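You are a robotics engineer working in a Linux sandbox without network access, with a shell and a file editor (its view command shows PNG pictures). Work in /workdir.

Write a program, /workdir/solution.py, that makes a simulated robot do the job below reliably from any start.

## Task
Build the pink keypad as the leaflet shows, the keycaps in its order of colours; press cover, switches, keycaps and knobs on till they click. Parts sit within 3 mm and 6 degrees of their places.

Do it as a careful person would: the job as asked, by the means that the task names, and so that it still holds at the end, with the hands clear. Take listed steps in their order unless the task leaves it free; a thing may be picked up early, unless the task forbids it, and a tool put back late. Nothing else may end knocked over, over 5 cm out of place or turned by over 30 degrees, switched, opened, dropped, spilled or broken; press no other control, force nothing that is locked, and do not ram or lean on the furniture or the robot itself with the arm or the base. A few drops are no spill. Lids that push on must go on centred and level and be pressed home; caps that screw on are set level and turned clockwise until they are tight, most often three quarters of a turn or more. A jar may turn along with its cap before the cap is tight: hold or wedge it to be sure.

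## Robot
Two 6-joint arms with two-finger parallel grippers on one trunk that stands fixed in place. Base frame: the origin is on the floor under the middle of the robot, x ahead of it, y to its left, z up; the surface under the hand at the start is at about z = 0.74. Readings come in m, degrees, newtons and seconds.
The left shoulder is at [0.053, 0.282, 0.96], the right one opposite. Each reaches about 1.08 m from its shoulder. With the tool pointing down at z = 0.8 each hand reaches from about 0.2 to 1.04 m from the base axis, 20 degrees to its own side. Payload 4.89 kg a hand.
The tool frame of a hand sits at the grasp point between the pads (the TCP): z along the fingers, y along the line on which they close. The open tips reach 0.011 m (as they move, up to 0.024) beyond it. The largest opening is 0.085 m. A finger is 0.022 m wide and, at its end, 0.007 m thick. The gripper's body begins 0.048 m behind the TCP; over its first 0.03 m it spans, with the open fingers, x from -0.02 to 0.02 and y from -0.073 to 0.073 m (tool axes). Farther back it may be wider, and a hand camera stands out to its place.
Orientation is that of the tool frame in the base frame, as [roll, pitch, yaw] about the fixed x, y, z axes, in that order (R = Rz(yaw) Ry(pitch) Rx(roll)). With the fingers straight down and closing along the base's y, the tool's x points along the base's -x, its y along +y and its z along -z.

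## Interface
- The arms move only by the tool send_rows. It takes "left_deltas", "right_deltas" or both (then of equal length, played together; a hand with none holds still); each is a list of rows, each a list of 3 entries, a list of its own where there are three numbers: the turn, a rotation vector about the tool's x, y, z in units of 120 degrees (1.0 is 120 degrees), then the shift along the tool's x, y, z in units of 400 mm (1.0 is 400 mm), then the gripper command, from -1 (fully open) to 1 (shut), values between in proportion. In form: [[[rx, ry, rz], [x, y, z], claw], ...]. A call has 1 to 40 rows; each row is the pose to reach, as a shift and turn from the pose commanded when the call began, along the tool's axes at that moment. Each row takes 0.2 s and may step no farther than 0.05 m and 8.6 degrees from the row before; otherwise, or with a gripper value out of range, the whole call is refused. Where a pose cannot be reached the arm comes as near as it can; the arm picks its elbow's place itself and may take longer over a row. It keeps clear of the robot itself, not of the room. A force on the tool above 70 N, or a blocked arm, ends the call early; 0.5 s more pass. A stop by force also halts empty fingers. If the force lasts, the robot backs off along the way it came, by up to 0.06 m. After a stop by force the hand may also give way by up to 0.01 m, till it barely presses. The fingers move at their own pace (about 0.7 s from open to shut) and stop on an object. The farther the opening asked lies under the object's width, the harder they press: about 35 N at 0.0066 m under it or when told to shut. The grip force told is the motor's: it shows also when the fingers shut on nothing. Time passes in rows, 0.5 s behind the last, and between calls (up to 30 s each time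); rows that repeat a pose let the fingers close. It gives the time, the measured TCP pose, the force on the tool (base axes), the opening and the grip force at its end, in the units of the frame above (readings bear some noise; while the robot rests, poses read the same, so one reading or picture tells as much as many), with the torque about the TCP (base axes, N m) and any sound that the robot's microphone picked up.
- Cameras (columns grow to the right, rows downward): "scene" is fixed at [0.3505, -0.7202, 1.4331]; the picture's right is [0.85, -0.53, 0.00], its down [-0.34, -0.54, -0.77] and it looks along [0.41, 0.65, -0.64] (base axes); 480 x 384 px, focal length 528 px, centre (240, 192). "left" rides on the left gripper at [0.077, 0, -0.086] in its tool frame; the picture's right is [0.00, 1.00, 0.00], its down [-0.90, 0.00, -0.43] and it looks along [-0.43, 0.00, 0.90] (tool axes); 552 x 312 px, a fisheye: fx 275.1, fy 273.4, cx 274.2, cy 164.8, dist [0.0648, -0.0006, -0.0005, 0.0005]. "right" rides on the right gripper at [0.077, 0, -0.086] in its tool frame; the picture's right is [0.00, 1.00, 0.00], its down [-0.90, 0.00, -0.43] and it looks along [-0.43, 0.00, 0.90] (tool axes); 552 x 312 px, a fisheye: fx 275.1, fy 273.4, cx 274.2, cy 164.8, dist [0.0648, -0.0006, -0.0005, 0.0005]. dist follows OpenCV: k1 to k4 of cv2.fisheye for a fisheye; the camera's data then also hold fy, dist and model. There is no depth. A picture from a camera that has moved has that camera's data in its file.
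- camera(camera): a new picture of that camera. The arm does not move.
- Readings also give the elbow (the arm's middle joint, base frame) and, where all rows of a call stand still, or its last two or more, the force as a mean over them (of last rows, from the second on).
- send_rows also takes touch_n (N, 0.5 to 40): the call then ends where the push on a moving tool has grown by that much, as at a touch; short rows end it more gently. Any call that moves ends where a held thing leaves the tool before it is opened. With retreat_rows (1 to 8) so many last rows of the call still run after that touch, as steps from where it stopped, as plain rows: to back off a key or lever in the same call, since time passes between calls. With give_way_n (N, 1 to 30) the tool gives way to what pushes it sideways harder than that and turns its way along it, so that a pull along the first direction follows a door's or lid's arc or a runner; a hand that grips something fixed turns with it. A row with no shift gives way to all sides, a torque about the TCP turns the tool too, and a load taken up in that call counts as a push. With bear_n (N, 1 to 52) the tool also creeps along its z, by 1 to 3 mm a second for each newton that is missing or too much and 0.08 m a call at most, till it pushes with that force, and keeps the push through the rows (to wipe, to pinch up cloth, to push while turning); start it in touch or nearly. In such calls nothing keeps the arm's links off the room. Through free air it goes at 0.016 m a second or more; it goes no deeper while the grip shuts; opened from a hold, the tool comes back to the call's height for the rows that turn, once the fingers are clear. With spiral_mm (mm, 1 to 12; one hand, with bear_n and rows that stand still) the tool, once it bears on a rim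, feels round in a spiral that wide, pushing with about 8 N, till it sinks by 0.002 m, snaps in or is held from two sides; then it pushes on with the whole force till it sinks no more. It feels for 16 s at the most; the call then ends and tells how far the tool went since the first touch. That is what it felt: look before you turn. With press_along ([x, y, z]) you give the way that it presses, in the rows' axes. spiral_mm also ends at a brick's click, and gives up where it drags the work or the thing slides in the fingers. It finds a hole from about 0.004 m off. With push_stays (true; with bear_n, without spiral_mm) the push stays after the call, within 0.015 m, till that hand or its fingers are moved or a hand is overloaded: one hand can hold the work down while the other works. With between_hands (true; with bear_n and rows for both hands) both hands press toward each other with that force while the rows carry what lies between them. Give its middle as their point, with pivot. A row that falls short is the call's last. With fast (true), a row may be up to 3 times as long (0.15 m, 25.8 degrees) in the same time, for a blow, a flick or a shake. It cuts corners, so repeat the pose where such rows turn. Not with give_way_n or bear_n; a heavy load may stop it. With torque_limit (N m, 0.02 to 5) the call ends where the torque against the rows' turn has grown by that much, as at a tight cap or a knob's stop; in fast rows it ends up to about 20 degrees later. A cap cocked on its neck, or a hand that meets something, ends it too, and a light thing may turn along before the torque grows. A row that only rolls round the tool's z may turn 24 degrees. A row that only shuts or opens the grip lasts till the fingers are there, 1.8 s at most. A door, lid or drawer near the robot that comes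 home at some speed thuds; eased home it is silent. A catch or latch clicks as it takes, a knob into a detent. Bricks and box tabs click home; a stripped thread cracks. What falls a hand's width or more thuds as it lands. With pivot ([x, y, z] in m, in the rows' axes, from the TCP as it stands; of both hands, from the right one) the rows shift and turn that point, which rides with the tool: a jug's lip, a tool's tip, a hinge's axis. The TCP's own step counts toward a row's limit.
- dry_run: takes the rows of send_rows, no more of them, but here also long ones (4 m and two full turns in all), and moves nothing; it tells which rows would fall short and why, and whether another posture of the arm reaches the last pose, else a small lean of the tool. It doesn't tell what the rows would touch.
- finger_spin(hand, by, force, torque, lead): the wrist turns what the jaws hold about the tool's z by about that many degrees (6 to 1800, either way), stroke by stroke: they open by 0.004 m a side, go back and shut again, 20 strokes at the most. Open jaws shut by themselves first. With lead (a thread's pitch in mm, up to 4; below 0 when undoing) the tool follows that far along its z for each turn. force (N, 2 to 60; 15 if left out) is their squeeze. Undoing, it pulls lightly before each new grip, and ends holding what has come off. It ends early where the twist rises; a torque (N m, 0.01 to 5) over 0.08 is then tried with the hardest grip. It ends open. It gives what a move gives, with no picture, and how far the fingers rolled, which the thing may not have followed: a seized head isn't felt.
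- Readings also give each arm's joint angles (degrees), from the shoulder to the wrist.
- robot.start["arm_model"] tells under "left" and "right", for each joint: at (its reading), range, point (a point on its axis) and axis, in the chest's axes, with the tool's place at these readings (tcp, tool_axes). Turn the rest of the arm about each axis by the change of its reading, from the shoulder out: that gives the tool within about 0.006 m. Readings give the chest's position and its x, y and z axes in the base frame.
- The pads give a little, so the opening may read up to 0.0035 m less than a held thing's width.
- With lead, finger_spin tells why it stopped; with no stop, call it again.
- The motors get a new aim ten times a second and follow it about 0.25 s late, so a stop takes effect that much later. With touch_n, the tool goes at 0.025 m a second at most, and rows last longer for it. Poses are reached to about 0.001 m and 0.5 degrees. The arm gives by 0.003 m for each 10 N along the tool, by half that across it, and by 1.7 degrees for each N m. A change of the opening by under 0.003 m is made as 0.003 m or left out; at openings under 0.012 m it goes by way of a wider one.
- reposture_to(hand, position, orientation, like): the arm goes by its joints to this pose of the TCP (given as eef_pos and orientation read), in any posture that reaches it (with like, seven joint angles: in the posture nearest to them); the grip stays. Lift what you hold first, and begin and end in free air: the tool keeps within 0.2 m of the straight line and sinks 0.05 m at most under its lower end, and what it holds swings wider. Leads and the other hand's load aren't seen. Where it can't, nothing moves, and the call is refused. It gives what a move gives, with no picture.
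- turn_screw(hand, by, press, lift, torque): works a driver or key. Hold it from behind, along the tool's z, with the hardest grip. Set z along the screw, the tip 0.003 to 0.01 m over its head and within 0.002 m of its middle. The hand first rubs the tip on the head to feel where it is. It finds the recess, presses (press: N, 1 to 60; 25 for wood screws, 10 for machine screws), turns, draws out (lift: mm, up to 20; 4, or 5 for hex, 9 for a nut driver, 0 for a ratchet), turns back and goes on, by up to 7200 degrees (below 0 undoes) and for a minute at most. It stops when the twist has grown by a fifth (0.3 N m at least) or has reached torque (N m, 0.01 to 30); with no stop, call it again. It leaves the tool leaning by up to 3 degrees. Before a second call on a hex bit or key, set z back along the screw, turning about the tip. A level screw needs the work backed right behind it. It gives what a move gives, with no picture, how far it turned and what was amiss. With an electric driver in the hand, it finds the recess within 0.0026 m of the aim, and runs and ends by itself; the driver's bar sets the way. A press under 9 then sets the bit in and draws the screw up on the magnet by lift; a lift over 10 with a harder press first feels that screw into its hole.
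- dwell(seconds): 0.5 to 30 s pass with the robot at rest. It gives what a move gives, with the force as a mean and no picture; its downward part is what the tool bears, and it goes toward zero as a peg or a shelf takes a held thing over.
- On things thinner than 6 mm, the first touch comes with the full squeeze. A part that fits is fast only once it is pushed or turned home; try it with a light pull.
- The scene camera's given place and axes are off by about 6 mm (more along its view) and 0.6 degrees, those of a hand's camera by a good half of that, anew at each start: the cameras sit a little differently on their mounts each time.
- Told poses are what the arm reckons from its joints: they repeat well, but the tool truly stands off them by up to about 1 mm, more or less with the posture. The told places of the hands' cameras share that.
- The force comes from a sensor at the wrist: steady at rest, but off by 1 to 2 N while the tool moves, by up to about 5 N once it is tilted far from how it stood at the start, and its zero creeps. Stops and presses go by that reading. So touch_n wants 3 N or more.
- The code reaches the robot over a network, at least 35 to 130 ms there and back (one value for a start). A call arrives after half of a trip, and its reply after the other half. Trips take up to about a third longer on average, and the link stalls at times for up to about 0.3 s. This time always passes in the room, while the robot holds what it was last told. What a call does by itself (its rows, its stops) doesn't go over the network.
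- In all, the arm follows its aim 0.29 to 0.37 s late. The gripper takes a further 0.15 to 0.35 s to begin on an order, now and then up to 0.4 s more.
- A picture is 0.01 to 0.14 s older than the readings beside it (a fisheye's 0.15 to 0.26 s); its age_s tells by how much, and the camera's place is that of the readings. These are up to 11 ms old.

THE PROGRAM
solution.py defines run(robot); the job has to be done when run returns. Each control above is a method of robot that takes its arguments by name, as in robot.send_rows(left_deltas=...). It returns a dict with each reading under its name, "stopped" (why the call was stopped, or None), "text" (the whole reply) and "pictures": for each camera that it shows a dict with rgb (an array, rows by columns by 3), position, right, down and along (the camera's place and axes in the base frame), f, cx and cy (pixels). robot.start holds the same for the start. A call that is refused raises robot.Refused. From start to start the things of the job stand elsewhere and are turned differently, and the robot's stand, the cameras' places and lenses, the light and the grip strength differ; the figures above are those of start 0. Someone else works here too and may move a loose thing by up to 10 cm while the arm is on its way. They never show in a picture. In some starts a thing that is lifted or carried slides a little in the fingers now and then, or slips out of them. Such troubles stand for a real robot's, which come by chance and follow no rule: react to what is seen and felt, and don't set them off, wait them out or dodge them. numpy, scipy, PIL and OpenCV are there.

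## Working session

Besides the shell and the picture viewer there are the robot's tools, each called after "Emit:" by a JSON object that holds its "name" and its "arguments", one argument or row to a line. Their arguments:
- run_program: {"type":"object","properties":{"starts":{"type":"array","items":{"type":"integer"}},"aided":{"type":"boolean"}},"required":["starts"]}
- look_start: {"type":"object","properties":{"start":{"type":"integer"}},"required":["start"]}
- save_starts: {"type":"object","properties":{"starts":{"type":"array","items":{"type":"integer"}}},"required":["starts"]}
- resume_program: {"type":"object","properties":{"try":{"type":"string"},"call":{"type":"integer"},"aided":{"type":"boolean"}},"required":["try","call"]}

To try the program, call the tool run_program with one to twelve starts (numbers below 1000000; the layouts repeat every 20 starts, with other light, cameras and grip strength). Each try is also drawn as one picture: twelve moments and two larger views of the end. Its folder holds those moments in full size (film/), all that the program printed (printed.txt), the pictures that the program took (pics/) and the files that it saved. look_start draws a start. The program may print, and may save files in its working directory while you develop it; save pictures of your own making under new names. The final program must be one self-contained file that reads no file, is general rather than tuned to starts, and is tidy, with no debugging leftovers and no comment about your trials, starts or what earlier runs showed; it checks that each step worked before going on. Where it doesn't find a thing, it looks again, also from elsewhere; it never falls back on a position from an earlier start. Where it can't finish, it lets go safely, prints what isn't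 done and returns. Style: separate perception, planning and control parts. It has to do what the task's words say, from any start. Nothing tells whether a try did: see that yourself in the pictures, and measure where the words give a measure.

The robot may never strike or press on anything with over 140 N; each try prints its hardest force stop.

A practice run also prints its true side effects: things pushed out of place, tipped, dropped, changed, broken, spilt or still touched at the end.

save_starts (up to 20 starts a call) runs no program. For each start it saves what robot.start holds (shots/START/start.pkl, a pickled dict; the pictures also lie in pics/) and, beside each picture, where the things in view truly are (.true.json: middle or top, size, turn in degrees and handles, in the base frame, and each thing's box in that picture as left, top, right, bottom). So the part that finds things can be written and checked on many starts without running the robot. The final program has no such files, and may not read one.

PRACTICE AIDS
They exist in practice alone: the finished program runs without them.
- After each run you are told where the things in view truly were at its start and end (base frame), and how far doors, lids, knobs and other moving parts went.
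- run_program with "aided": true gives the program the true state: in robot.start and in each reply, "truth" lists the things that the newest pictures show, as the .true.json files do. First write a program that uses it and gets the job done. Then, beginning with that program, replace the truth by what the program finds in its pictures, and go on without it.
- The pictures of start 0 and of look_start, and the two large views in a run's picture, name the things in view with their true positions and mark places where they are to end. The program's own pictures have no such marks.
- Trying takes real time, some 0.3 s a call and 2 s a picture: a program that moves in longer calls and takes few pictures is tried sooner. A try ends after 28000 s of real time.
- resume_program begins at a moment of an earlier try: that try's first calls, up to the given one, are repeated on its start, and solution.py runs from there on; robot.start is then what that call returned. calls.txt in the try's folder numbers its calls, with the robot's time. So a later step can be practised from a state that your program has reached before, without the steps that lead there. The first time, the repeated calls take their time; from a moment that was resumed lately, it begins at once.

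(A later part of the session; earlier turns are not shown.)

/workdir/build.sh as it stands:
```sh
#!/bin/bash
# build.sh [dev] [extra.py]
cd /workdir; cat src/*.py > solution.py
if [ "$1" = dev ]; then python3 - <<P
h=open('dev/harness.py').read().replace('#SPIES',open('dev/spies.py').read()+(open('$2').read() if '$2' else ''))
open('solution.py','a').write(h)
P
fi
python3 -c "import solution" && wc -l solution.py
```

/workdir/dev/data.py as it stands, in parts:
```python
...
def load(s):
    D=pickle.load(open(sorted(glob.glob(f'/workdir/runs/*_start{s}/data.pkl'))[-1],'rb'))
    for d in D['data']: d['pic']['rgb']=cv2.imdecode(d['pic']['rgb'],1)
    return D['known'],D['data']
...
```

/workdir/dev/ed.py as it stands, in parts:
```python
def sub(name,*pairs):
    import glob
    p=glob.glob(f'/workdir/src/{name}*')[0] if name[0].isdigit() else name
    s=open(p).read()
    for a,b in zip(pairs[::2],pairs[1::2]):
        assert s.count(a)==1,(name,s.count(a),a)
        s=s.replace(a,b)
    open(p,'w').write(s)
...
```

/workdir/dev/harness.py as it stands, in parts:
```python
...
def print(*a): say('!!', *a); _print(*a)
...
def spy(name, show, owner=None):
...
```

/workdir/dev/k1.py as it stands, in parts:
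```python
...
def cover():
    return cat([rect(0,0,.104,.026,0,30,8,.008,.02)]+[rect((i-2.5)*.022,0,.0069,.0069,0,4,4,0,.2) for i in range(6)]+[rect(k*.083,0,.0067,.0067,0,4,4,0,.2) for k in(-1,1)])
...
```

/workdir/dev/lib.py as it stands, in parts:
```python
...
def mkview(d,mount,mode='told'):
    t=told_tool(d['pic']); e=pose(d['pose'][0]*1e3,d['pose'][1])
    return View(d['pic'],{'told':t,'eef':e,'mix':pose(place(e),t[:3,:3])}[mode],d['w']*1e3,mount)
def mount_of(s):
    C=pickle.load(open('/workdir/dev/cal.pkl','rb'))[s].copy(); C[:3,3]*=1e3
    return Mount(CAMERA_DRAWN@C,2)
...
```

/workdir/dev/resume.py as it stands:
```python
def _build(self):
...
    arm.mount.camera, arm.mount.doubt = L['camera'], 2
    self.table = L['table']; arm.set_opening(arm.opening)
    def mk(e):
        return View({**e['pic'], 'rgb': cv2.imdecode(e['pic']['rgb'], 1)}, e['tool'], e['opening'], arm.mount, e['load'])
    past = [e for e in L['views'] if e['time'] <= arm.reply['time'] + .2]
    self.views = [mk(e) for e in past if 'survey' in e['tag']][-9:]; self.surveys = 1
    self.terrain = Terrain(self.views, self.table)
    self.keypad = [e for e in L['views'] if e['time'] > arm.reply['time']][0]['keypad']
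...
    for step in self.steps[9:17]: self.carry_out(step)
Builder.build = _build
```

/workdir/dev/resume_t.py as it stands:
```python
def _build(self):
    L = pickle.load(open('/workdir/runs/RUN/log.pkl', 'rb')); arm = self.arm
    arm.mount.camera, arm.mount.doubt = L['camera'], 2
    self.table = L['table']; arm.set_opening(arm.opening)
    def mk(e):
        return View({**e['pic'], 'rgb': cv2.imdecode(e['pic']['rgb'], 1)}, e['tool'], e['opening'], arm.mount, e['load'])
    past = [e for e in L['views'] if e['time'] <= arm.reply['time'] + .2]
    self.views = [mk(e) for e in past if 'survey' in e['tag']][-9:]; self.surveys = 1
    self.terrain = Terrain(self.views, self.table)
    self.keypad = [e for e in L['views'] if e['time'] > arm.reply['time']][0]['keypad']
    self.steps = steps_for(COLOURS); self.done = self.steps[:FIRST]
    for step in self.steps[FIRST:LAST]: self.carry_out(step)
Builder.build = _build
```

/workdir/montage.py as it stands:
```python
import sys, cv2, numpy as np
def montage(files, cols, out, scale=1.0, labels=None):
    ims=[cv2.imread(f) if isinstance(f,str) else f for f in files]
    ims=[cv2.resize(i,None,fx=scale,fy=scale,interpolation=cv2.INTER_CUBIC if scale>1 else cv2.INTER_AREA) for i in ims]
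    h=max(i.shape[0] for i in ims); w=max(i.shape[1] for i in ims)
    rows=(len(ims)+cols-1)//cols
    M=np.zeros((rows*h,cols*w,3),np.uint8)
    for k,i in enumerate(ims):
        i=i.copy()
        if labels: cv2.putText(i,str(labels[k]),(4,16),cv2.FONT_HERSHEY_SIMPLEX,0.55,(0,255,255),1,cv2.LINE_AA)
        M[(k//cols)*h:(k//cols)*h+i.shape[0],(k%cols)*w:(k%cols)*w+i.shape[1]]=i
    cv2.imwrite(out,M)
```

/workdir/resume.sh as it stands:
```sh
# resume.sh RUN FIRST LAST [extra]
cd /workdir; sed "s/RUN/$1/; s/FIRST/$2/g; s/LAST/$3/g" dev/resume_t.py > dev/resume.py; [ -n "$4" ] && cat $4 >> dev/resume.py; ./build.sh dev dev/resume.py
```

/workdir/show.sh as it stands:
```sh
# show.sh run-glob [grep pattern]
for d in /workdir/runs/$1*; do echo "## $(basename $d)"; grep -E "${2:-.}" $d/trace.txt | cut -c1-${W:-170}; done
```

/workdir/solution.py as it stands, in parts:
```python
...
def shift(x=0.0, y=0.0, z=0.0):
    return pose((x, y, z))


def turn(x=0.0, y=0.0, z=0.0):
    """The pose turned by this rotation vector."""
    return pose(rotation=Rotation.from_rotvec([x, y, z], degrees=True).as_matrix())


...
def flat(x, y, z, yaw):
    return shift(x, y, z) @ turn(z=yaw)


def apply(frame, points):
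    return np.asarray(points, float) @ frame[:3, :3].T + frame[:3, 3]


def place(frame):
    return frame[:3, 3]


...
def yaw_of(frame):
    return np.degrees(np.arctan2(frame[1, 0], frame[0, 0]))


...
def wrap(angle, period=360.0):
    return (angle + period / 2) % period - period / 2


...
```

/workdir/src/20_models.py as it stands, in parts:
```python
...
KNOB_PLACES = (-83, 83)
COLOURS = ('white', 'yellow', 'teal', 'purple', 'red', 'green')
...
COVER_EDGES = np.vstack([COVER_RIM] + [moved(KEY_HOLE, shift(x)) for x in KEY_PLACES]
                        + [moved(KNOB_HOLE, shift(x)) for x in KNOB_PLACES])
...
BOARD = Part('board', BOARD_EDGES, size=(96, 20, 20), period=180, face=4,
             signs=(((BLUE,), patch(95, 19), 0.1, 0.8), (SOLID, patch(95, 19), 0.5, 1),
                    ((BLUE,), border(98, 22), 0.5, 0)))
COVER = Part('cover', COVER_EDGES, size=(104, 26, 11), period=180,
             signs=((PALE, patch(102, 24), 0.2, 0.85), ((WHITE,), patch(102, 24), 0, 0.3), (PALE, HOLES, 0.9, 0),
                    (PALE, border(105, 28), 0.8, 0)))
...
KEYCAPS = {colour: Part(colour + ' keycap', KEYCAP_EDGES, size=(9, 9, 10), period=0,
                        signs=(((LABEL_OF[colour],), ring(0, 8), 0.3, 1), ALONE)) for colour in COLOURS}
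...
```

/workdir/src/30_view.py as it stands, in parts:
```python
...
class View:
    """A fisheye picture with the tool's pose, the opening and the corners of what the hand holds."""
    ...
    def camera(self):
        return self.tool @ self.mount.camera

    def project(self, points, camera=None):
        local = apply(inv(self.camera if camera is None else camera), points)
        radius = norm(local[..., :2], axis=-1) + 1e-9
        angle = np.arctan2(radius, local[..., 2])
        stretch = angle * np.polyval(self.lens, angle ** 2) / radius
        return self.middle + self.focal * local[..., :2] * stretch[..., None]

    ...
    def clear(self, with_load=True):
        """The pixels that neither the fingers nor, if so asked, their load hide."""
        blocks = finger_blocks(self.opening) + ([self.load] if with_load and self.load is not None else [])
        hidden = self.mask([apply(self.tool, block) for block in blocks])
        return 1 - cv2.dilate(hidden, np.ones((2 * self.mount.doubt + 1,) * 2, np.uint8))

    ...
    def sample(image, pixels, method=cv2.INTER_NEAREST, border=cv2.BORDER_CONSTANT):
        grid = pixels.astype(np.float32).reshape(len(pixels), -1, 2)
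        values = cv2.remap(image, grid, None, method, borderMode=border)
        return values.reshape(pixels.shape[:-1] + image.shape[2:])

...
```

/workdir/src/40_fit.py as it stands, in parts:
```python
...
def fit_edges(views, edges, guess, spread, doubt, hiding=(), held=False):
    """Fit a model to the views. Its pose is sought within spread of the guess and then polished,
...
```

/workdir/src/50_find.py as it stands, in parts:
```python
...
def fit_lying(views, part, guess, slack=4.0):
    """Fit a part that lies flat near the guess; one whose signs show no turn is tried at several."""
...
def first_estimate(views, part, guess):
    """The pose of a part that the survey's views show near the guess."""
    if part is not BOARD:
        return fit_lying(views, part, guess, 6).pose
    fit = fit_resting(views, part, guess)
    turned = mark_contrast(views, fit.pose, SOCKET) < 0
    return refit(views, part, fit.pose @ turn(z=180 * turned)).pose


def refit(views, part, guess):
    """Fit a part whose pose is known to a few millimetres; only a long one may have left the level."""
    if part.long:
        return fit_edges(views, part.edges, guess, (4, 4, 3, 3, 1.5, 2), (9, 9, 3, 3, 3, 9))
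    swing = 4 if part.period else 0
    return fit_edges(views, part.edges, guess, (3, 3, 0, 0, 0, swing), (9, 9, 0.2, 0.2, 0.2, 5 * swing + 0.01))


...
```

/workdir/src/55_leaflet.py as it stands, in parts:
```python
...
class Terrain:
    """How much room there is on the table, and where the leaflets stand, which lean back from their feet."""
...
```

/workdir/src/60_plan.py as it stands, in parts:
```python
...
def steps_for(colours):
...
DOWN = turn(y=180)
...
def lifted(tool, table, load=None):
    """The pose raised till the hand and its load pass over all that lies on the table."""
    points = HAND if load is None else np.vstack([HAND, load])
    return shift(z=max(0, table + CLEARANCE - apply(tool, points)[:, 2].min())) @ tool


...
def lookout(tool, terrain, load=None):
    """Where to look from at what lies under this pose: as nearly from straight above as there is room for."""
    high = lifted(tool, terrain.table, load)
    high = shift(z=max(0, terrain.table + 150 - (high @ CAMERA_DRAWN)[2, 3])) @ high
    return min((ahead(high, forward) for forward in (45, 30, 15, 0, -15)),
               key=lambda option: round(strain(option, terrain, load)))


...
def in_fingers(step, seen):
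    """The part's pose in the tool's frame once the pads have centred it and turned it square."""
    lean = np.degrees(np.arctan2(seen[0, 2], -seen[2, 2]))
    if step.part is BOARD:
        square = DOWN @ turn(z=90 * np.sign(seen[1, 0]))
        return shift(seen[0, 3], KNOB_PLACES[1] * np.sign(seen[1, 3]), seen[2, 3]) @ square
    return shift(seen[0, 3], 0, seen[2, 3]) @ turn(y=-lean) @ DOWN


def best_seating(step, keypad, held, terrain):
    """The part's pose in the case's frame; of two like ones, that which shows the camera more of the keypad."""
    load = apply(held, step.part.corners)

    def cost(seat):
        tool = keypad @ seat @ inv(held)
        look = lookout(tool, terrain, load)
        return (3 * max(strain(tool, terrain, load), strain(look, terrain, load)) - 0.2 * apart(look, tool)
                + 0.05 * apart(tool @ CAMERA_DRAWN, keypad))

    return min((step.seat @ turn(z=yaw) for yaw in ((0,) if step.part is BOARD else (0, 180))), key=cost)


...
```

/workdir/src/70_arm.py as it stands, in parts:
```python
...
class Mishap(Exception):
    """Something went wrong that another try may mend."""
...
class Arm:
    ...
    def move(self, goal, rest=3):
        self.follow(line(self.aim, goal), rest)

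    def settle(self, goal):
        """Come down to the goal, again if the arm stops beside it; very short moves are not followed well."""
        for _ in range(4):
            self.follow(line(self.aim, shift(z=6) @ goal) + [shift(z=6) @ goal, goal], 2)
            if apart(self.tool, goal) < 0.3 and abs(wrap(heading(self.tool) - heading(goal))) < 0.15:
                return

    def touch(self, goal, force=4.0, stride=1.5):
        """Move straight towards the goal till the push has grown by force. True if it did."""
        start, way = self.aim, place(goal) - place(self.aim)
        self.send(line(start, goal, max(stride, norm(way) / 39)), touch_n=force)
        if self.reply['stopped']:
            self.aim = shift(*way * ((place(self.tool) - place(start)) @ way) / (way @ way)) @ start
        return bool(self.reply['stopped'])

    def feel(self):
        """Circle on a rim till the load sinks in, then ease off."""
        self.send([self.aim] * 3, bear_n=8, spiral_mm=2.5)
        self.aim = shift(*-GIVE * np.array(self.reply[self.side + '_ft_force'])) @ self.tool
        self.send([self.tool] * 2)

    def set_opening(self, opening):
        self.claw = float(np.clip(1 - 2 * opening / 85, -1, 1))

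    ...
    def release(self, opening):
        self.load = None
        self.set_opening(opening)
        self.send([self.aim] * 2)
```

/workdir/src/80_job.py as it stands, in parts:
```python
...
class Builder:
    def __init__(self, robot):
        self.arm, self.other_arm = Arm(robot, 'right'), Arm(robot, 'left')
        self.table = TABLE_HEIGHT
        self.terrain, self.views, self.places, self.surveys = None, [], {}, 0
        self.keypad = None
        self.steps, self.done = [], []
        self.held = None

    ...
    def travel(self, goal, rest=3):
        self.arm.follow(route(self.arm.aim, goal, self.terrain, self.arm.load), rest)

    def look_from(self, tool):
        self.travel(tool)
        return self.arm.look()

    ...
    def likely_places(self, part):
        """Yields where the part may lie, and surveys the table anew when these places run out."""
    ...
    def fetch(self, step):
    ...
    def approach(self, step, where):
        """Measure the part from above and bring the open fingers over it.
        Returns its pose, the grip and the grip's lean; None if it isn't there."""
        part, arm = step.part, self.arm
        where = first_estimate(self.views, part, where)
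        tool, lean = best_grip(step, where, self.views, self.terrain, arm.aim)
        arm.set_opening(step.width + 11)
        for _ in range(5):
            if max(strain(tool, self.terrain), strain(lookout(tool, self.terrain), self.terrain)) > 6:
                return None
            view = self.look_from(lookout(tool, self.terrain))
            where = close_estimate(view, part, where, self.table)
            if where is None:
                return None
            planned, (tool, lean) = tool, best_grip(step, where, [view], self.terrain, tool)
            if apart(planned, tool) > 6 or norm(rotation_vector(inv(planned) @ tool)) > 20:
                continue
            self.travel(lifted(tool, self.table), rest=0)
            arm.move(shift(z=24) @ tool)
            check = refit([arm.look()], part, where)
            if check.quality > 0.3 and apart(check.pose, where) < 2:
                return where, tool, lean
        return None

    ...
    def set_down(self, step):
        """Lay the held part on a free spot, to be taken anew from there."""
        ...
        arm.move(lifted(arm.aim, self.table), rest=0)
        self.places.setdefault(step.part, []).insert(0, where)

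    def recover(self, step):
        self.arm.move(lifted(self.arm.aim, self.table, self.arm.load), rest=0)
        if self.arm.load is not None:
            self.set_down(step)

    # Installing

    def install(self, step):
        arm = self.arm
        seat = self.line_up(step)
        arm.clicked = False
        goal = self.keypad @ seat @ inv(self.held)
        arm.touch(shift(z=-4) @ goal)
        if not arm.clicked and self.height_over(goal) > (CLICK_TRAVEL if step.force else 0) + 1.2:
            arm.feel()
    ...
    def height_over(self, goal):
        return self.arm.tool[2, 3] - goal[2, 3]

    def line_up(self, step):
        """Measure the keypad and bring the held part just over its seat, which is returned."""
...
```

View /workdir/runs/020_start20/film.png

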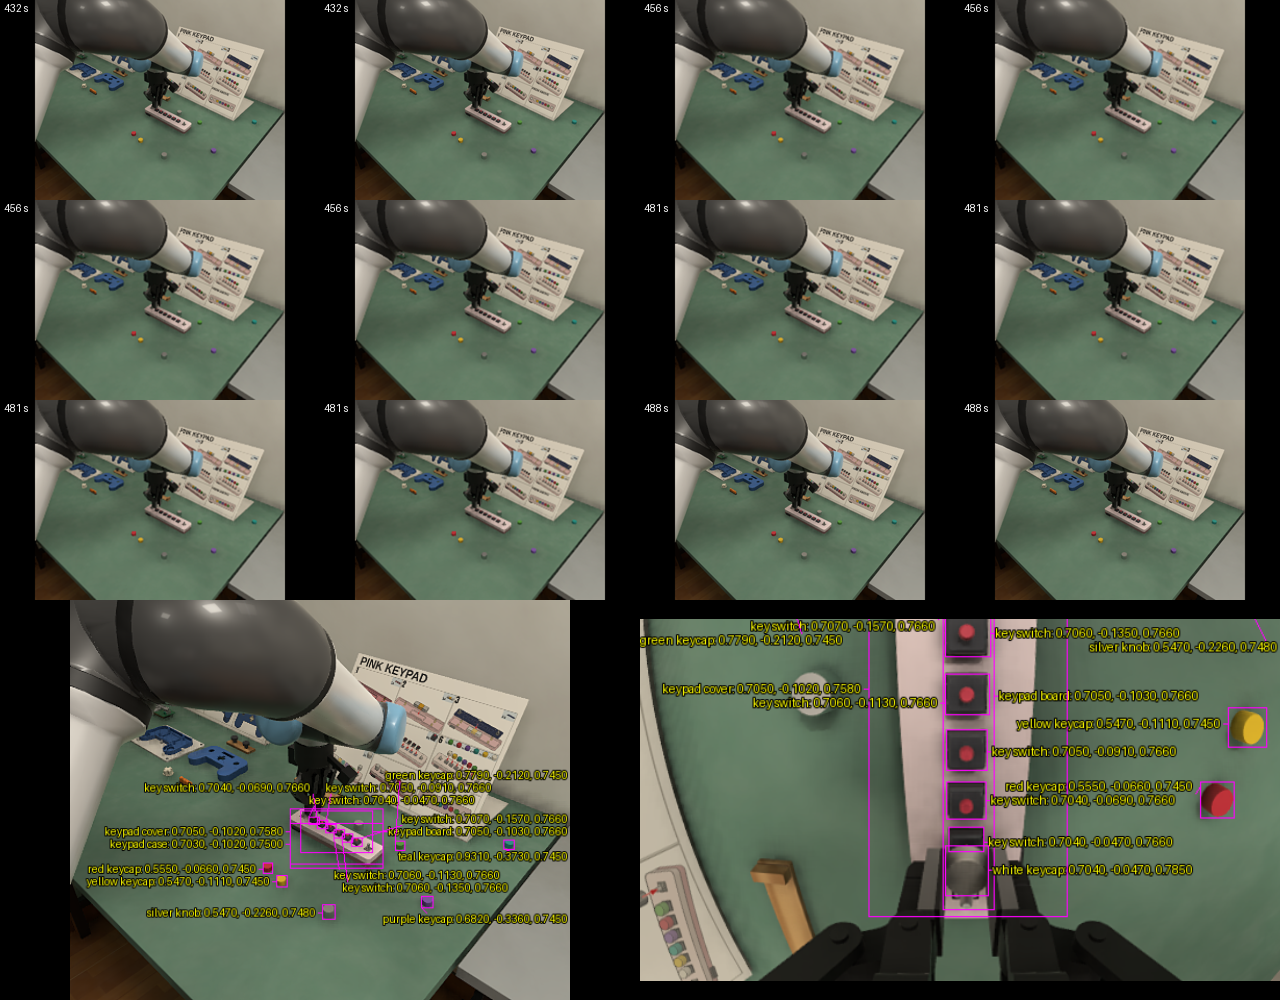

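```bash
cd /workdir; ls runs/020_start20 runs/020_start20/film; ls start0/pics; python3 - <<'E'
import json
d=json.load(open('shots/0/pics/000_scene.true.json'))
for t in (d if isinstance(d,list) else d.get('things',d)): print({k:v for k,v in t.items() if k not in('box','foot_top_z')})
E
```

```text
runs/020_start20:
calls.txt
film
film.png
log.pkl
pics
printed.txt
solution.py
trace.txt

runs/020_start20/film:
00_432s.png
01_432s.png
02_456s.png
03_456s.png
04_456s.png
05_456s.png
06_481s.png
07_481s.png
08_481s.png
09_481s.png
10_488s.png
11_488s.png
000_left.json
000_left.png
000_right.json
000_right.png
000_scene.json
000_scene.png
{'name': 'keypad case', 'centre': [0.704, -0.101, 0.75], 'size': [0.208, 0.057, 0.02], 'yaw': -88.0, 'tilt': 0}
{'name': 'keypad battery', 'centre': [0.728, -0.279, 0.745], 'size': [0.056, 0.018, 0.011], 'yaw': -3.0, 'tilt': 0}
{'name': 'keypad board', 'centre': [0.531, 0.033, 0.75], 'size': [0.192, 0.04, 0.02], 'yaw': -145.0, 'tilt': 0}
{'name': 'keypad cover', 'centre': [0.62, -0.1, 0.746], 'size': [0.208, 0.052, 0.011], 'yaw': -90.0, 'tilt': 0}
{'name': 'key switch', 'centre': [0.655, 0.107, 0.748], 'size': [0.016, 0.016, 0.015], 'yaw': 141.0, 'tilt': 0}
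{'name': 'white keycap', 'centre': [0.505, -0.113, 0.745], 'size': [0.018, 0.018, 0.01], 'yaw': 86.0, 'tilt': 0}
{'name': 'key switch', 'centre': [0.706, 0.045, 0.748], 'size': [0.016, 0.016, 0.015], 'yaw': 89.0, 'tilt': 0}
{'name': 'yellow keycap', 'centre': [0.547, -0.111, 0.745], 'size': [0.018, 0.018, 0.01], 'yaw': 161.0, 'tilt': 0}
{'name': 'key switch', 'centre': [0.672, 0.063, 0.748], 'size': [0.016, 0.016, 0.015], 'yaw': -24.0, 'tilt': 0}
{'name': 'teal keycap', 'centre': [0.931, -0.373, 0.745], 'size': [0.018, 0.018, 0.01], 'yaw': -1.0, 'tilt': 0}
{'name': 'key switch', 'centre': [0.829, 0.213, 0.748], 'size': [0.016, 0.016, 0.015], 'yaw': -95.0, 'tilt': 0}
{'name': 'purple keycap', 'centre': [0.682, -0.336, 0.745], 'size': [0.018, 0.018, 0.01], 'yaw': 155.0, 'tilt': 0}
{'name': 'key switch', 'centre': [0.768, -0.027, 0.748], 'size': [0.016, 0.016, 0.015], 'yaw': -71.0, 'tilt': 0}
{'name': 'red keycap', 'centre': [0.555, -0.066, 0.745], 'size': [0.018, 0.018, 0.01], 'yaw': 157.0, 'tilt': 0}
{'name': 'key switch', 'centre': [0.752, 0.071, 0.748], 'size': [0.016, 0.016, 0.015], 'yaw': -104.0, 'tilt': 0}
{'name': 'green keycap', 'centre': [0.779, -0.212, 0.745], 'size': [0.018, 0.018, 0.01], 'yaw': 73.0, 'tilt': 0}
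```

```bash
cd /workdir/dev; cat data.py; python3 - <<'E'
from lib import *
D=load(22); print(type(D),len(D)); 
for d in D: print(d.get('tag'), d['pose'][0].round(3), end=' | ')
print(D[0].keys())
E
```

```text
import pickle,glob,cv2,numpy as np,sys
sys.path[:0]=['/workdir','/workdir/dev']
from montage import montage
np.set_printoptions(suppress=True,linewidth=200,precision=2)
def load(s):
    D=pickle.load(open(sorted(glob.glob(f'/workdir/runs/*_start{s}/data.pkl'))[-1],'rb'))
    for d in D['data']: d['pic']['rgb']=cv2.imdecode(d['pic']['rgb'],1)
    return D['known'],D['data']
def bgr(p): return p['rgb'][:,:,::-1].copy()
<class 'tuple'> 2Traceback (most recent call last):
  File "<stdin>", line 3, in <module>
AttributeError: 'list' object has no attribute 'get'
```

```bash
cd /workdir/dev; python3 - <<'E'
from lib import *
K,D=load(22); print(D[0].keys(), K[0] if isinstance(K,list) else list(K.items())[0])
print([d.get('tag') for d in D])
E
```

```text
dict_keys(['tag', 'hand', 'pic', 'pose', 'cmd', 'w', 'truth']) {'name': 'keypad case', 'centre': [0.692, -0.067, 0.75], 'size': [0.208, 0.057, 0.02], 'yaw': -94.0, 'tilt': 0, 'foot_top_z': [0.74, 0.76]}
['survey', 'survey', 'survey', 'survey', 'survey', 'survey', 'survey', 'survey', 'survey', 'survey', 'survey', 'leaflet', 'leaflet', 'calib', 'calib', 'calib', 'calib', 'calib', 'calib', 'calib', 'calib', 'look keypad cover', 'pre keypad cover', 'look key switch', 'pre key switch', 'look keypad board', 'look keypad board', 'pre keypad board', 'look key switch', 'pre key switch', 'look key switch', 'pre key switch', 'look key switch', 'pre key switch', 'look key switch', 'pre key switch', 'look keypad case', 'pre keypad case', 'pre keypad case', 'look red keycap', 'pre red keycap', 'look yellow keycap', 'pre yellow keycap',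 'look key switch', 'pre key switch', 'look green keycap', 'pre green keycap', 'look teal keycap', 'pre teal keycap', 'look keypad battery', 'pre keypad battery', 'look purple keycap', 'pre purple keycap']
```

```bash
cd /workdir/dev; cat > y2.py <<'E'
from lib import *
sc=5
xs=np.arange(-112,112.01,1/sc); ys=np.arange(-32,32.01,1/sc)
top=np.stack(np.broadcast_arrays(xs[None,:],-ys[:,None],11.0),-1)
acc=np.zeros(top.shape); wt=np.zeros(top.shape[:2])+1e-6
zs=np.arange(14,-3,-1/sc)
side={s:[np.zeros((len(zs),len(xs),3)),np.zeros((len(zs),len(xs)))+1e-6] for s in (1,-1)}
end={s:[np.zeros((len(zs),len(ys),3)),np.zeros((len(zs),len(ys)))+1e-6] for s in (1,-1)}
def add(a,v,c,P,clear):
    px=v.project(apply(c,P)); m=View.sample(clear,px); im=View.sample(v.rgb,px,cv2.INTER_CUBIC).astype(float)
    a[0]+=im*m[...,None]*g; a[1]+=m
for s in range(20,40):
    K,D=load(s); t=[k for k in K if k['name']=='keypad cover'][0]; m=mount_of(s)
    c0=flat(t['centre'][0]*1e3,t['centre'][1]*1e3,740,t['yaw'])
    for d in D:
        if d['tag'] not in('calib','look keypad cover','pre keypad cover') or d['hand']!='right': continue
        v=mkview(d,m); f=fit_edges([v],COVER_EDGES,c0,(5,5,3,0,0,2),(9,9,9,1,1,9))
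        if f.quality<.6: continue
        c=f.pose; clear=v.clear(); l=place(inv(c)@v.camera)
        g=200/np.median(View.sample(v.rgb,v.project(apply(c,[(x,y,11) for x in range(-60,60,10) for y in(-15,15)]))),axis=0)
        a=[acc,wt]; add(a,v,c,top,clear)
        if abs(l[1])>70: add(side[np.sign(l[1])],v,c,np.stack(np.broadcast_arrays(xs[None,:],np.sign(l[1])*26.,zs[:,None]),-1),clear)
        if abs(l[0])>135: add(end[np.sign(l[0])],v,c,np.stack(np.broadcast_arrays(np.sign(l[0])*104.,ys[None,:],zs[:,None]),-1),clear)
A=acc/wt[...,None]
rows=[A,(128+4*(A-A[::-1,::-1]))]+[side[s][0]/side[s][1][...,None]*1.3 for s in(1,-1)]
e=np.hstack([end[s][0]/end[s][1][...,None]*1.3 for s in(1,-1)]); rows.append(np.pad(e,((0,0),(0,len(xs)-e.shape[1]),(0,0))))
print(wt.max(),[side[s][1].max() for s in side],[end[s][1].max() for s in end])
cv2.imwrite('../viz/a.png',np.vstack(rows).clip(0,255).astype(np.uint8)[:,:,::-1])
E
rm -f ../viz/a.png; python3 y2.py
```

```text
200.000001 [np.float64(13.000001000000001), np.float64(31.000001)] [np.float64(1e-06), np.float64(2.000001)]
```

View /workdir/viz/a.png

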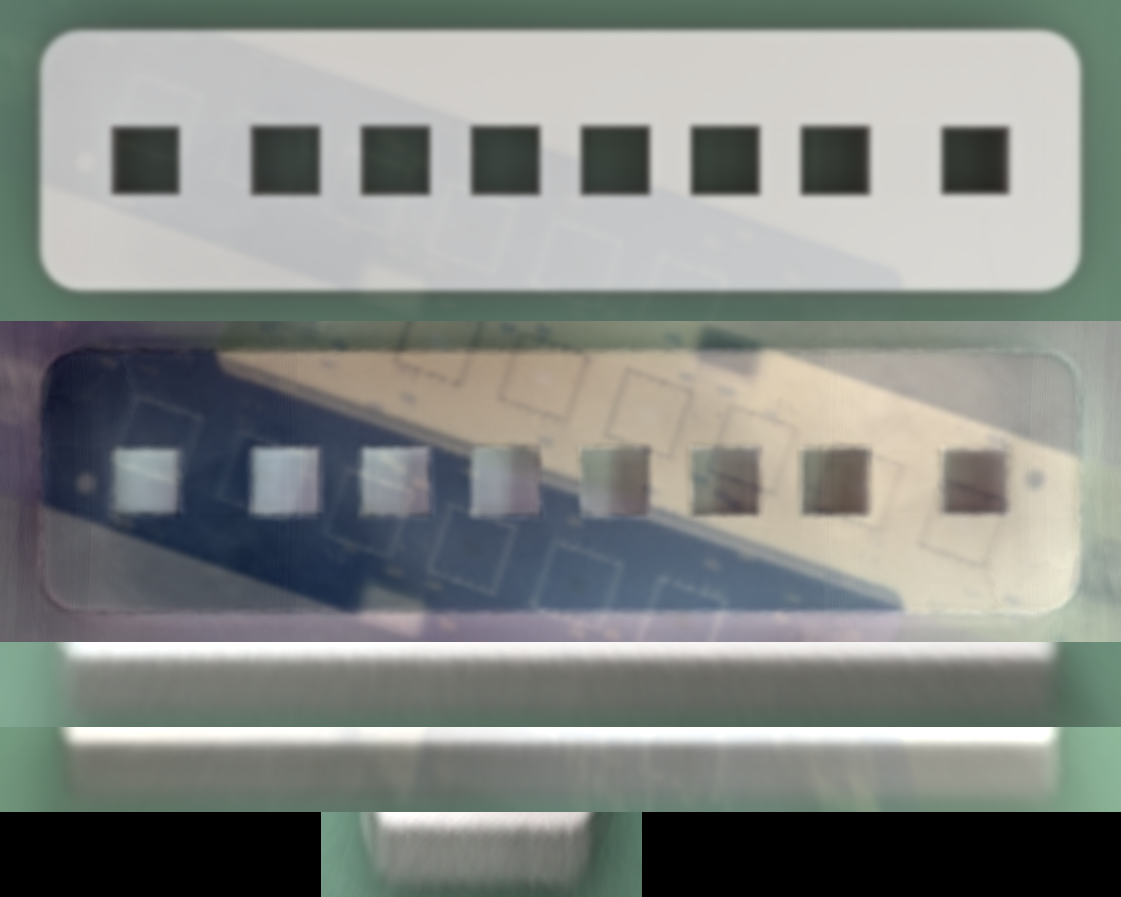

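```bash
cd /workdir; tail -3 runs/019_start20/calls.txt | cut -c1-200; cat > dev/x1.py <<'E'
def _exp(self):
    L = pickle.load(open('/workdir/runs/015_start20/log.pkl', 'rb')); arm = self.arm
    arm.mount.camera, arm.mount.doubt = L['camera'], 2
    self.table = L['table']
    mk = lambda e: View({**e['pic'], 'rgb': cv2.imdecode(e['pic']['rgb'], 1)}, e['tool'], e['opening'], arm.mount, e['load'])
    self.views = [mk(e) for e in L['views'][:9]]; self.surveys = 1
    self.terrain = Terrain(self.views, self.table)
    self.keypad = pickle.load(open('/workdir/runs/016_start20/log.pkl', 'rb'))['views'][7]['keypad']
    self.steps = steps_for(COLOURS); self.done = self.steps[:9] + [replace(self.steps[9], seat=shift(55, 0, 30))]
    arm.release(25); arm.move(shift(z=40) @ arm.aim)
    for i, order in ((10, (0, 1, 2, 3, 4)), (14, (3, 2, 1, 0))):
        step = self.steps[i]
        self.fetch(step); seat = self.line_up(replace(step, seat=shift(-55, 0, 30)))
        for k in order:
            goal = self.keypad @ shift(22 * k) @ seat @ inv(self.held); arm.clicked = False
            arm.move(shift(z=18) @ goal); arm.settle(shift(z=10) @ goal); arm.touch(shift(z=-4) @ goal)
            z = self.height_over(goal)
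            if z > 2.2: arm.feel()
            if not arm.clicked: arm.touch(shift(z=-12) @ arm.aim, 15)
            print(step.part.name, k, '%.1f %.1f' % (z, self.height_over(goal)), arm.clicked)
            if arm.clicked: break
            arm.move(shift(z=18) @ goal)
        else: return
        self.done.append(replace(step, seat=shift(-55 + 22 * k, 0, 30)))
        arm.release(25); arm.move(shift(z=40) @ arm.aim)
Builder.build = _exp
Builder.finish = lambda s: None
E
./build.sh dev dev/x1.py
```

```text
275 440.0 s send_rows
276 442.2 s send_rows
277 442.3 s camera
1336 solution.py
```

Emit:
{"name": "resume_program", "arguments": {
  "try": "019_start20",
  "call": 277,
  "aided": true
}}

```text
start 20: the program ran to its end; ended at 616 s after 104 calls; force stops 0; side effects: none; picture: runs/021_start20/film.png
truly, at the start (base frame, m): keypad case middle [0.704, -0.101, 0.75], turned -88.0 degrees; keypad battery middle [0.728, -0.279, 0.745], turned -3.0 degrees; keypad board middle [0.531, 0.033, 0.75], turned -145.0 degrees; keypad cover middle [0.62, -0.1, 0.746], turned -90.0 degrees; key switch middle [0.655, 0.107, 0.748], turned 141.0 degrees; white keycap middle [0.505, -0.113, 0.745], turned 86.0 degrees; key switch middle [0.706, 0.045, 0.748], turned 89.0 degrees; yellow keycap middle [0.547, -0.111, 0.745], turned 161.0 degrees; key switch middle [0.672, 0.063, 0.748], turned -24.0 degrees; teal keycap middle [0.931, -0.373, 0.745], turned -1.0 degrees; key switch middle [0.829, 0.213, 0.748], turned -95.0 degrees; purple keycap middle [0.682, -0.336, 0.745], turned 155.0 degrees; key switch middle [0.768, -0.027, 0.748], turned -71.0 degrees; red keycap middle [0.555, -0.066, 0.745], turned 157.0 degrees; key switch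 middle [0.752, 0.071, 0.748], turned -104.0 degrees; green keycap middle [0.779, -0.212, 0.745], turned 73.0 degrees
truly, at the end (base frame, m): keypad case middle [0.703, -0.102, 0.75], turned -88.0 degrees; keypad board middle [0.705, -0.103, 0.766], turned -88.0 degrees; keypad cover middle [0.705, -0.102, 0.758], turned 92.0 degrees; key switch middle [0.704, -0.047, 0.766], turned 1.0 degrees; white keycap middle [0.707, -0.157, 0.775], turned -92.0 degrees; key switch middle [0.706, -0.113, 0.766], turned -89.0 degrees; yellow keycap middle [0.706, -0.135, 0.775], turned 163.0 degrees; key switch middle [0.705, -0.091, 0.766], turned 2.0 degrees; teal keycap middle [0.931, -0.373, 0.745], turned -1.0 degrees; key switch middle [0.706, -0.135, 0.766], turned -88.0 degrees; purple keycap middle [0.682, -0.336, 0.745], turned 155.0 degrees; key switch middle [0.704, -0.069, 0.766], turned -88.0 degrees; red keycap middle [0.555, -0.066, 0.745], turned 157.0 degrees; key switch middle [0.707, -0.157, 0.766], turned -88.0 degrees; green keycap middle [0.704, -0.047, 0.775], turned 76.0 degrees; silver knob middle [0.547, -0.226, 0.748], turned -34.0 degrees
yellow keycap 0 -0.6 -0.6 False
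yellow keycap 1 -0.4 -0.4 False
yellow keycap 2 -0.5 -0.5 False
yellow keycap 3 -0.2 -0.2 False
yellow keycap 4 0.8 -0.4 True
green keycap 3 -0.3 -0.3 False
green keycap 2 -0.1 -0.1 False
green keycap 1 -0.2 -0.2 False
green keycap 0 1.1 -0.2 True
END done 12 real 101
```

```bash
cd /workdir; W=200 ./show.sh 015 "read_order|===|send|touch foot" | head -50
```

```text
## 015_start20grep: /workdir/runs/015_start20/trace.txt: No such file or directory
```

```bash
cd /workdir; grep -E "read_order|===|send|touch foot" runs/015_start20/printed.txt | cut -c1-200 | head -40
```

```text
[  69.4 c43 v20] read_order ('white', 'yellow', 'teal', 'purple', 'red', 'green')
[  80.0 c49 v22]    send {'touch_n': 5} z 768.2 err [ 0.2  -0.17  0.09] F [0.1, 0.1, -0.1] w 29.5 
[  94.9 c59 v25]    send {'touch_n': 4.0} z 773.0 err [-0.17  0.15 -2.95] F [-0.3, -0.2, 0.0] w 18.1 stop
[  94.9 c59 v25] touch foot -1.05 over seat
[  97.4 c61 v25] install === battery 0 done
[ 107.6 c67 v27]    send {'touch_n': 5} z 767.8 err [ 0.19 -0.08  0.28] F [-0.1, 0.2, -0.5] w 22.0 
[ 126.4 c80 v30]    send {'touch_n': 4.0} z 786.4 err [ 0.36  0.01 -7.94] F [-0.5, 0.3, -0.9] w 12.0 stop
[ 126.4 c80 v30] touch foot 4.03 over seat
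[ 144.0 c81 v30]    send {'bear_n': 8, 'spiral_mm': 2.5} z 782.0 err [2.59 0.29 4.4 ] F [2.7, -5.4, 7.3] w 12.5  the right tool went since the first touch: [-0.0022, 0.0, -0.0019]
[ 146.8 c83 v30]    send {} z 812.6 err [1.29 2.43 4.16] F [0.2, 0.7, -0.3] w 18.8 
[ 146.8 c83 v30] install === board 0 done
[ 153.1 c84 v30]    send {} z 812.6 err [-2.88  1.66  4.11] F [0.2, 0.5, -0.6] w 63.1 
[ 158.2 c89 v32]    send {'touch_n': 5} z 763.4 err [ 0.42 -0.15  0.15] F [-0.5, 0.4, 0.2] w 63.1 
[ 184.3 c105 v36]    send {'touch_n': 4.0} z 777.1 err [ 0.34 -0.23 -5.  ] F [0.0, 0.4, 0.6] w 51.9 stop
[ 184.3 c105 v36] touch foot 1.00 over seat
[ 187.0 c106 v36]    send {'touch_n': 26} z 775.6 err [  0.36  -0.02 -15.5 ] F [-0.7, 0.2, 1.6] w 51.9 stop heard: snap
[ 187.0 c106 v36] touch foot -0.50 over seat
[ 189.7 c108 v36] install === cover 0 done
[ 198.5 c114 v38]    send {'touch_n': 5} z 770.4 err [-0.36  0.   -0.08] F [-0.1, 0.5, 0.0] w 25.2 
[ 222.4 c128 v41]    send {'touch_n': 4.0} z 789.8 err [ 0.11 -0.11 -5.35] F [0.0, 0.0, 0.7] w 14.4 stop
[ 222.4 c128 v41] touch foot 1.35 over seat
[ 224.5 c129 v41]    send {'touch_n': 13} z 788.6 err [ 0.23 -0.21 -9.3 ] F [0.4, 0.1, 0.0] w 14.4 stop heard: snap
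[ 224.5 c129 v41] touch foot 0.15 over seat
[ 226.9 c131 v41] install === switch -55 done
[ 234.2 c137 v43]    send {'touch_n': 5} z 769.8 err [-0.48  0.14  0.04] F [-0.2, 0.5, -0.1] w 25.2 
[ 249.1 c148 v46]    send {'touch_n': 4.0} z 789.4 err [-0.37 -0.31 -4.98] F [-0.1, 0.4, 0.8] w 14.4 stop
[ 249.1 c148 v46] touch foot 0.98 over seat
[ 251.2 c149 v46]    send {'touch_n': 13} z 788.2 err [-0.1  -0.17 -9.3 ] F [0.4, 0.4, 0.8] w 14.4 stop heard: snap
[ 251.2 c149 v46] touch foot -0.22 over seat
[ 253.7 c151 v46] install === switch -33 done
[ 261.6 c157 v48]    send {'touch_n': 5} z 769.8 err [-0.32  0.22  0.6 ] F [-0.5, 0.3, -0.2] w 25.2 
[ 280.3 c170 v51]    send {'touch_n': 4.0} z 789.5 err [ 0.13 -0.55 -5.72] F [-0.2, 0.3, 0.5] w 14.4 stop
[ 280.3 c170 v51] touch foot 1.72 over seat
[ 282.3 c171 v51]    send {'touch_n': 13} z 788.3 err [ 0.25  0.12 -9.3 ] F [-0.7, 0.3, 0.8] w 14.4 stop heard: snap
[ 282.3 c171 v51] touch foot 0.52 over seat
[ 285.0 c173 v51] install === switch -11 done
[ 293.4 c179 v53]    send {'touch_n': 5} z 770.3 err [ 0.26 -0.3   0.4 ] F [0.0, 0.4, -0.3] w 25.2 
[ 312.8 c191 v56]    send {'touch_n': 4.0} z 788.7 err [ 0.77 -0.1  -5.06] F [0.2, 0.9, -1.4] w 14.4 stop heard: snap
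[ 312.8 c191 v56] touch foot 1.06 over seat
[ 314.8 c192 v56]    send {'touch_n': 13} z 788.5 err [  0.82  -0.02 -10.3 ] F [-0.2, 0.6, 0.5] w 14.4 stop
```

```bash
cd /workdir; cat > dev/restore.py <<'E'
def restore(self, run, n):
    L = pickle.load(open(f'/workdir/runs/{run}/log.pkl', 'rb')); arm = self.arm
    arm.mount.camera, arm.mount.doubt = L['camera'], 2
    self.table = L['table']; arm.set_opening(arm.opening)
    mk = lambda e: View({**e['pic'], 'rgb': cv2.imdecode(e['pic']['rgb'], 1)}, e['tool'], e['opening'], arm.mount, e['load'])
    self.views = [mk(e) for e in L['views'][:9]]; self.surveys = 1
    self.terrain = Terrain(self.views, self.table)
    self.keypad = [e for e in L['views'] if e['time'] > arm.reply['time']][0]['keypad']
    self.steps = steps_for(COLOURS); self.done = self.steps[:n]
def truth_of(arm, name): return [(x['centre'], x['yaw'], x['tilt']) for x in arm.robot.camera(camera='right')['truth'] if name in x['name']]
Builder.finish = lambda s: None
E
cat dev/restore.py > dev/x1.py; cat >> dev/x1.py <<'E'
def _exp(self):
    restore(self, '015_start20', 3); arm = self.arm
    cap, sw = self.steps[9], self.steps[8]
    def probe(step, seat, note):
        goal = self.keypad @ seat @ inv(self.held); arm.clicked = False
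        arm.move(shift(z=18) @ goal); arm.settle(shift(z=8) @ goal); r = arm.touch(shift(z=-3) @ goal, 3, .5)
        print(note, step.part.name, seat[0, 3], r, '%.2f' % self.height_over(goal), arm.clicked)
        return goal
    self.fetch(cap); seat = self.line_up(cap)
    for k in (0, 5): arm.move(shift(z=18) @ probe(cap, shift(22 * k) @ seat, 'no switch'))
    arm.move(lifted(arm.aim, self.table, arm.load)); self.set_down(cap)
    self.fetch(sw); seat = self.line_up(sw); probe(sw, seat, 'lay'); arm.release(21); arm.move(shift(z=40) @ arm.aim)
    print(truth_of(arm, 'switch'))
    self.fetch(cap); seat = self.line_up(replace(cap, seat=shift(55, 0, 30)))
    arm.move(shift(z=18) @ probe(cap, seat, 'loose switch'))
    print(truth_of(arm, 'switch'))
Builder.build = _exp
E
./build.sh dev dev/x1.py
```

```text
1337 solution.py
```

Emit:
{"name": "resume_program", "arguments": {
  "try": "015_start20",
  "call": 108,
  "aided": true
}}

```text
start 20: the program ran to its end; ended at 339 s after 92 calls; force stops 0; side effects: kp key0 is still touched; picture: runs/022_start20/film.png
truly, at the start (base frame, m): keypad case middle [0.704, -0.101, 0.75], turned -88.0 degrees; keypad battery middle [0.728, -0.279, 0.745], turned -3.0 degrees; keypad board middle [0.531, 0.033, 0.75], turned -145.0 degrees; keypad cover middle [0.62, -0.1, 0.746], turned -90.0 degrees; key switch middle [0.655, 0.107, 0.748], turned 141.0 degrees; white keycap middle [0.505, -0.113, 0.745], turned 86.0 degrees; key switch middle [0.706, 0.045, 0.748], turned 89.0 degrees; yellow keycap middle [0.547, -0.111, 0.745], turned 161.0 degrees; key switch middle [0.672, 0.063, 0.748], turned -24.0 degrees; teal keycap middle [0.931, -0.373, 0.745], turned -1.0 degrees; key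 switch middle [0.829, 0.213, 0.748], turned -95.0 degrees; purple keycap middle [0.682, -0.336, 0.745], turned 155.0 degrees; key switch middle [0.768, -0.027, 0.748], turned -71.0 degrees; red keycap middle [0.555, -0.066, 0.745], turned 157.0 degrees; key switch middle [0.752, 0.071, 0.748], turned -104.0 degrees; green keycap middle [0.779, -0.212, 0.745], turned 73.0 degrees
truly, at the end (base frame, m): keypad case middle [0.703, -0.102, 0.75], turned -88.0 degrees; keypad battery middle [0.705, -0.102, 0.75], turned -88.0 degrees; keypad board middle [0.705, -0.103, 0.766], turned -88.0 degrees; keypad cover middle [0.705, -0.102, 0.758], turned 92.0 degrees; key switch middle [0.707, -0.158, 0.767], turned 2.0 degrees; white keycap middle [0.707, -0.158, 0.793], turned -92.0 degrees; key switch middle [0.706, 0.045, 0.748], turned 89.0 degrees; yellow keycap middle [0.547, -0.111, 0.745], turned 161.0 degrees; key switch middle [0.672, 0.063, 0.748], turned -24.0 degrees; teal keycap middle [0.931, -0.373, 0.745], turned -1.0 degrees; key switch middle [0.829, 0.213, 0.748], turned -95.0 degrees; purple keycap middle [0.682, -0.336, 0.745], turned 155.0 degrees; key switch middle [0.768, -0.027, 0.748], turned -71.0 degrees; red keycap middle [0.555, -0.066, 0.745], turned 157.0 degrees; key switch middle [0.752, 0.071, 0.748], turned -104.0 degrees; green keycap middle [0.779, -0.212, 0.745], turned 73.0 degrees
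no switch white keycap -55.0 False -3.12 False
no switch white keycap 55.0 True 0.88 False
lay switch 55.0 True 1.47 False
[([0.707, -0.157, 0.767], 1.0, 0), ([0.706, 0.045, 0.748], 89.0, 0), ([0.672, 0.063, 0.748], -24.0, 0), ([0.829, 0.213, 0.748], -95.0, 0), ([0.768, -0.027, 0.748], -71.0, 0), ([0.752, 0.071, 0.748], -104.0, 0)]
loose switch white keycap 55.0 True 0.82 False
[([0.707, -0.158, 0.767], 2.0, 0), ([0.706, 0.045, 0.748], 89.0, 0), ([0.672, 0.063, 0.748], -24.0, 0), ([0.829, 0.213, 0.748], -95.0, 0), ([0.768, -0.027, 0.748], -71.0, 0), ([0.752, 0.071, 0.748], -104.0, 0)]
END done 3 real 177
```

```bash
cd /workdir/dev; cat ed.py; cat > y3.py <<'E'
from ed import *
sub('60','''    if step.part is BOARD:
        square = DOWN @ turn(z=90 * np.sign(seen[1, 0]))
        return shift(seen[0, 3], KNOB_PLACES[1] * np.sign(seen[1, 3]), seen[2, 3]) @ square
    return shift(seen[0, 3], 0, seen[2, 3]) @ turn(y=-lean) @ DOWN
''','''    if step.part.long:
        square = DOWN @ turn(z=90 * round(yaw_of(DOWN @ seen) / 90))
        return shift(seen[0, 3], KNOB_PLACES[1] * round(seen[1, 3] / KNOB_PLACES[1]), seen[2, 3]) @ square
    return shift(seen[0, 3], 0, seen[2, 3]) @ turn(y=-lean) @ DOWN
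''','''for yaw in ((0,) if step.part is BOARD else (0, 180))''','''for yaw in ((0,) if step.part.long else (0, 180))''')
sub('50','''    if part is not BOARD:
        return fit_lying(views, part, guess, 6).pose
''','''    if part is not BOARD:
        fit = fit_lying(views, part, guess, 6)
        return fit.pose if fit.quality > 0.3 else guess
''')
sub('80','''            try:
                self.fetch(step)
''','''            try:
                if step.part is COVER:
                    self.tell_ends(step, next(later for later in self.steps if later.part is KEYCAPS['yellow']))
                self.fetch(step)
''','''    # Installing
''','''    def tell_ends(self, cover, keycap):
        """Find out which way round the cover lies. Its ends look alike, but a keycap catches only
        over its own hole, so one is tried gently, far short of its click, from both ends."""
        self.fetch(keycap)
        seat = replace(keycap, seat=inv(cover.seat) @ keycap.seat)
        for where in self.likely_places(COVER):
            where, catches = first_estimate(self.views, COVER, where), []
            for _ in range(2):
                where = where @ turn(z=180)
                catches.append((self.catches(seat, where), where))
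            if sorted(caught for caught, _ in catches) == [False, True]:
                self.cover = max(catches, key=lambda pair: pair[0])[1]
                self.places[COVER].insert(0, self.cover)
                return self.set_down(keycap)
        raise Mishap('its ends could not be told apart')

    def catches(self, step, cover):
        arm = self.arm
        seat = best_seating(step, cover, self.held, self.terrain)
        above = lifted(cover @ seat @ inv(self.held), self.table, arm.load)
        fit = refit([self.look_from(lookout(above, self.terrain, arm.load))], COVER, cover)
        if fit.quality < 0.5:
            return False
        goal = flat(*place(fit.pose)[:2], self.table, yaw_of(fit.pose)) @ seat @ inv(self.held)
        self.travel(shift(z=20) @ goal, rest=0)
        arm.settle(shift(z=4) @ goal)
        caught = arm.touch(shift(z=-3) @ goal, 3, stride=0.5)
        arm.move(lifted(arm.aim, self.table, arm.load), rest=0)
        return caught

    # Installing
''','''        where = first_estimate(self.views, part, where)
        tool, lean''','''        where = first_estimate(self.views, part, where)
        if part is COVER:
            where = where @ turn(z=180 * (abs(wrap(yaw_of(where) - yaw_of(self.cover))) > 90))
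        tool, lean''','''        self.keypad = None
''','''        self.keypad, self.cover = None, None
''')
E
python3 y3.py; cat >> spies.py <<'E'
spy('catches', lambda r, b, s, c: f'{r} yaw {yaw_of(c):.0f}', Builder)
E
cd ..; ./resume.sh 015_start20 2 17
```

```text
def sub(name,*pairs):
    import glob
    p=glob.glob(f'/workdir/src/{name}*')[0] if name[0].isdigit() else name
    s=open(p).read()
    for a,b in zip(pairs[::2],pairs[1::2]):
        assert s.count(a)==1,(name,s.count(a),a)
        s=s.replace(a,b)
    open(p,'w').write(s)
def between(name,a,b,new):
    import glob
    p=glob.glob(f'/workdir/src/{name}*')[0]; s=open(p).read()
    i=s.index(a); j=s.index(b,i) if b else len(s)
    open(p,'w').write(s[:i]+new+s[j:])
1358 solution.py
```

Emit:
{"name": "resume_program", "arguments": {
  "try": "015_start20",
  "call": 83,
  "aided": true
}}

```text
start 20: the program ran to its end; ended at 735 s after 389 calls; force stops 0; side effects: none; picture: runs/023_start20/film.png
truly, at the start (base frame, m): keypad case middle [0.704, -0.101, 0.75], turned -88.0 degrees; keypad battery middle [0.728, -0.279, 0.745], turned -3.0 degrees; keypad board middle [0.531, 0.033, 0.75], turned -145.0 degrees; keypad cover middle [0.62, -0.1, 0.746], turned -90.0 degrees; key switch middle [0.655, 0.107, 0.748], turned 141.0 degrees; white keycap middle [0.505, -0.113, 0.745], turned 86.0 degrees; key switch middle [0.706, 0.045, 0.748], turned 89.0 degrees; yellow keycap middle [0.547, -0.111, 0.745], turned 161.0 degrees; key switch middle [0.672, 0.063, 0.748], turned -24.0 degrees; teal keycap middle [0.931, -0.373, 0.745], turned -1.0 degrees; key switch middle [0.829, 0.213, 0.748], turned -95.0 degrees; purple keycap middle [0.682, -0.336, 0.745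], turned 155.0 degrees; key switch middle [0.768, -0.027, 0.748], turned -71.0 degrees; red keycap middle [0.555, -0.066, 0.745], turned 157.0 degrees; key switch middle [0.752, 0.071, 0.748], turned -104.0 degrees; green keycap middle [0.779, -0.212, 0.745], turned 73.0 degrees
truly, at the end (base frame, m): keypad case middle [0.704, -0.102, 0.75], turned -88.0 degrees; keypad battery middle [0.706, -0.101, 0.75], turned -88.0 degrees; keypad board middle [0.706, -0.101, 0.766], turned -88.0 degrees; keypad cover middle [0.706, -0.102, 0.758], turned -88.0 degrees; key switch middle [0.704, -0.047, 0.766], turned 1.0 degrees; white keycap middle [0.704, -0.047, 0.775], turned -92.0 degrees; key switch middle [0.707, -0.113, 0.766], turned -88.0 degrees; yellow keycap middle [0.705, -0.069, 0.775], turned 73.0 degrees; key switch middle [0.706, -0.091, 0.766], turned 2.0 degrees; teal keycap middle [0.706, -0.091, 0.775], turned 30.0 degrees; purple keycap middle [0.707, -0.113, 0.775], turned -23.0 degrees; key switch middle [0.705, -0.069, 0.766], turned -89.0 degrees; red keycap middle [0.707, -0.135, 0.775], turned 158.0 degrees; key switch middle [0.708, -0.157, 0.766], turned -89.0 degrees; green keycap middle [0.708, -0.157, 0.775], turned 75.0 degrees; silver knob middle [0.709, -0.184, 0.775], turned 148.0 degrees
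END done 17 real 419
```

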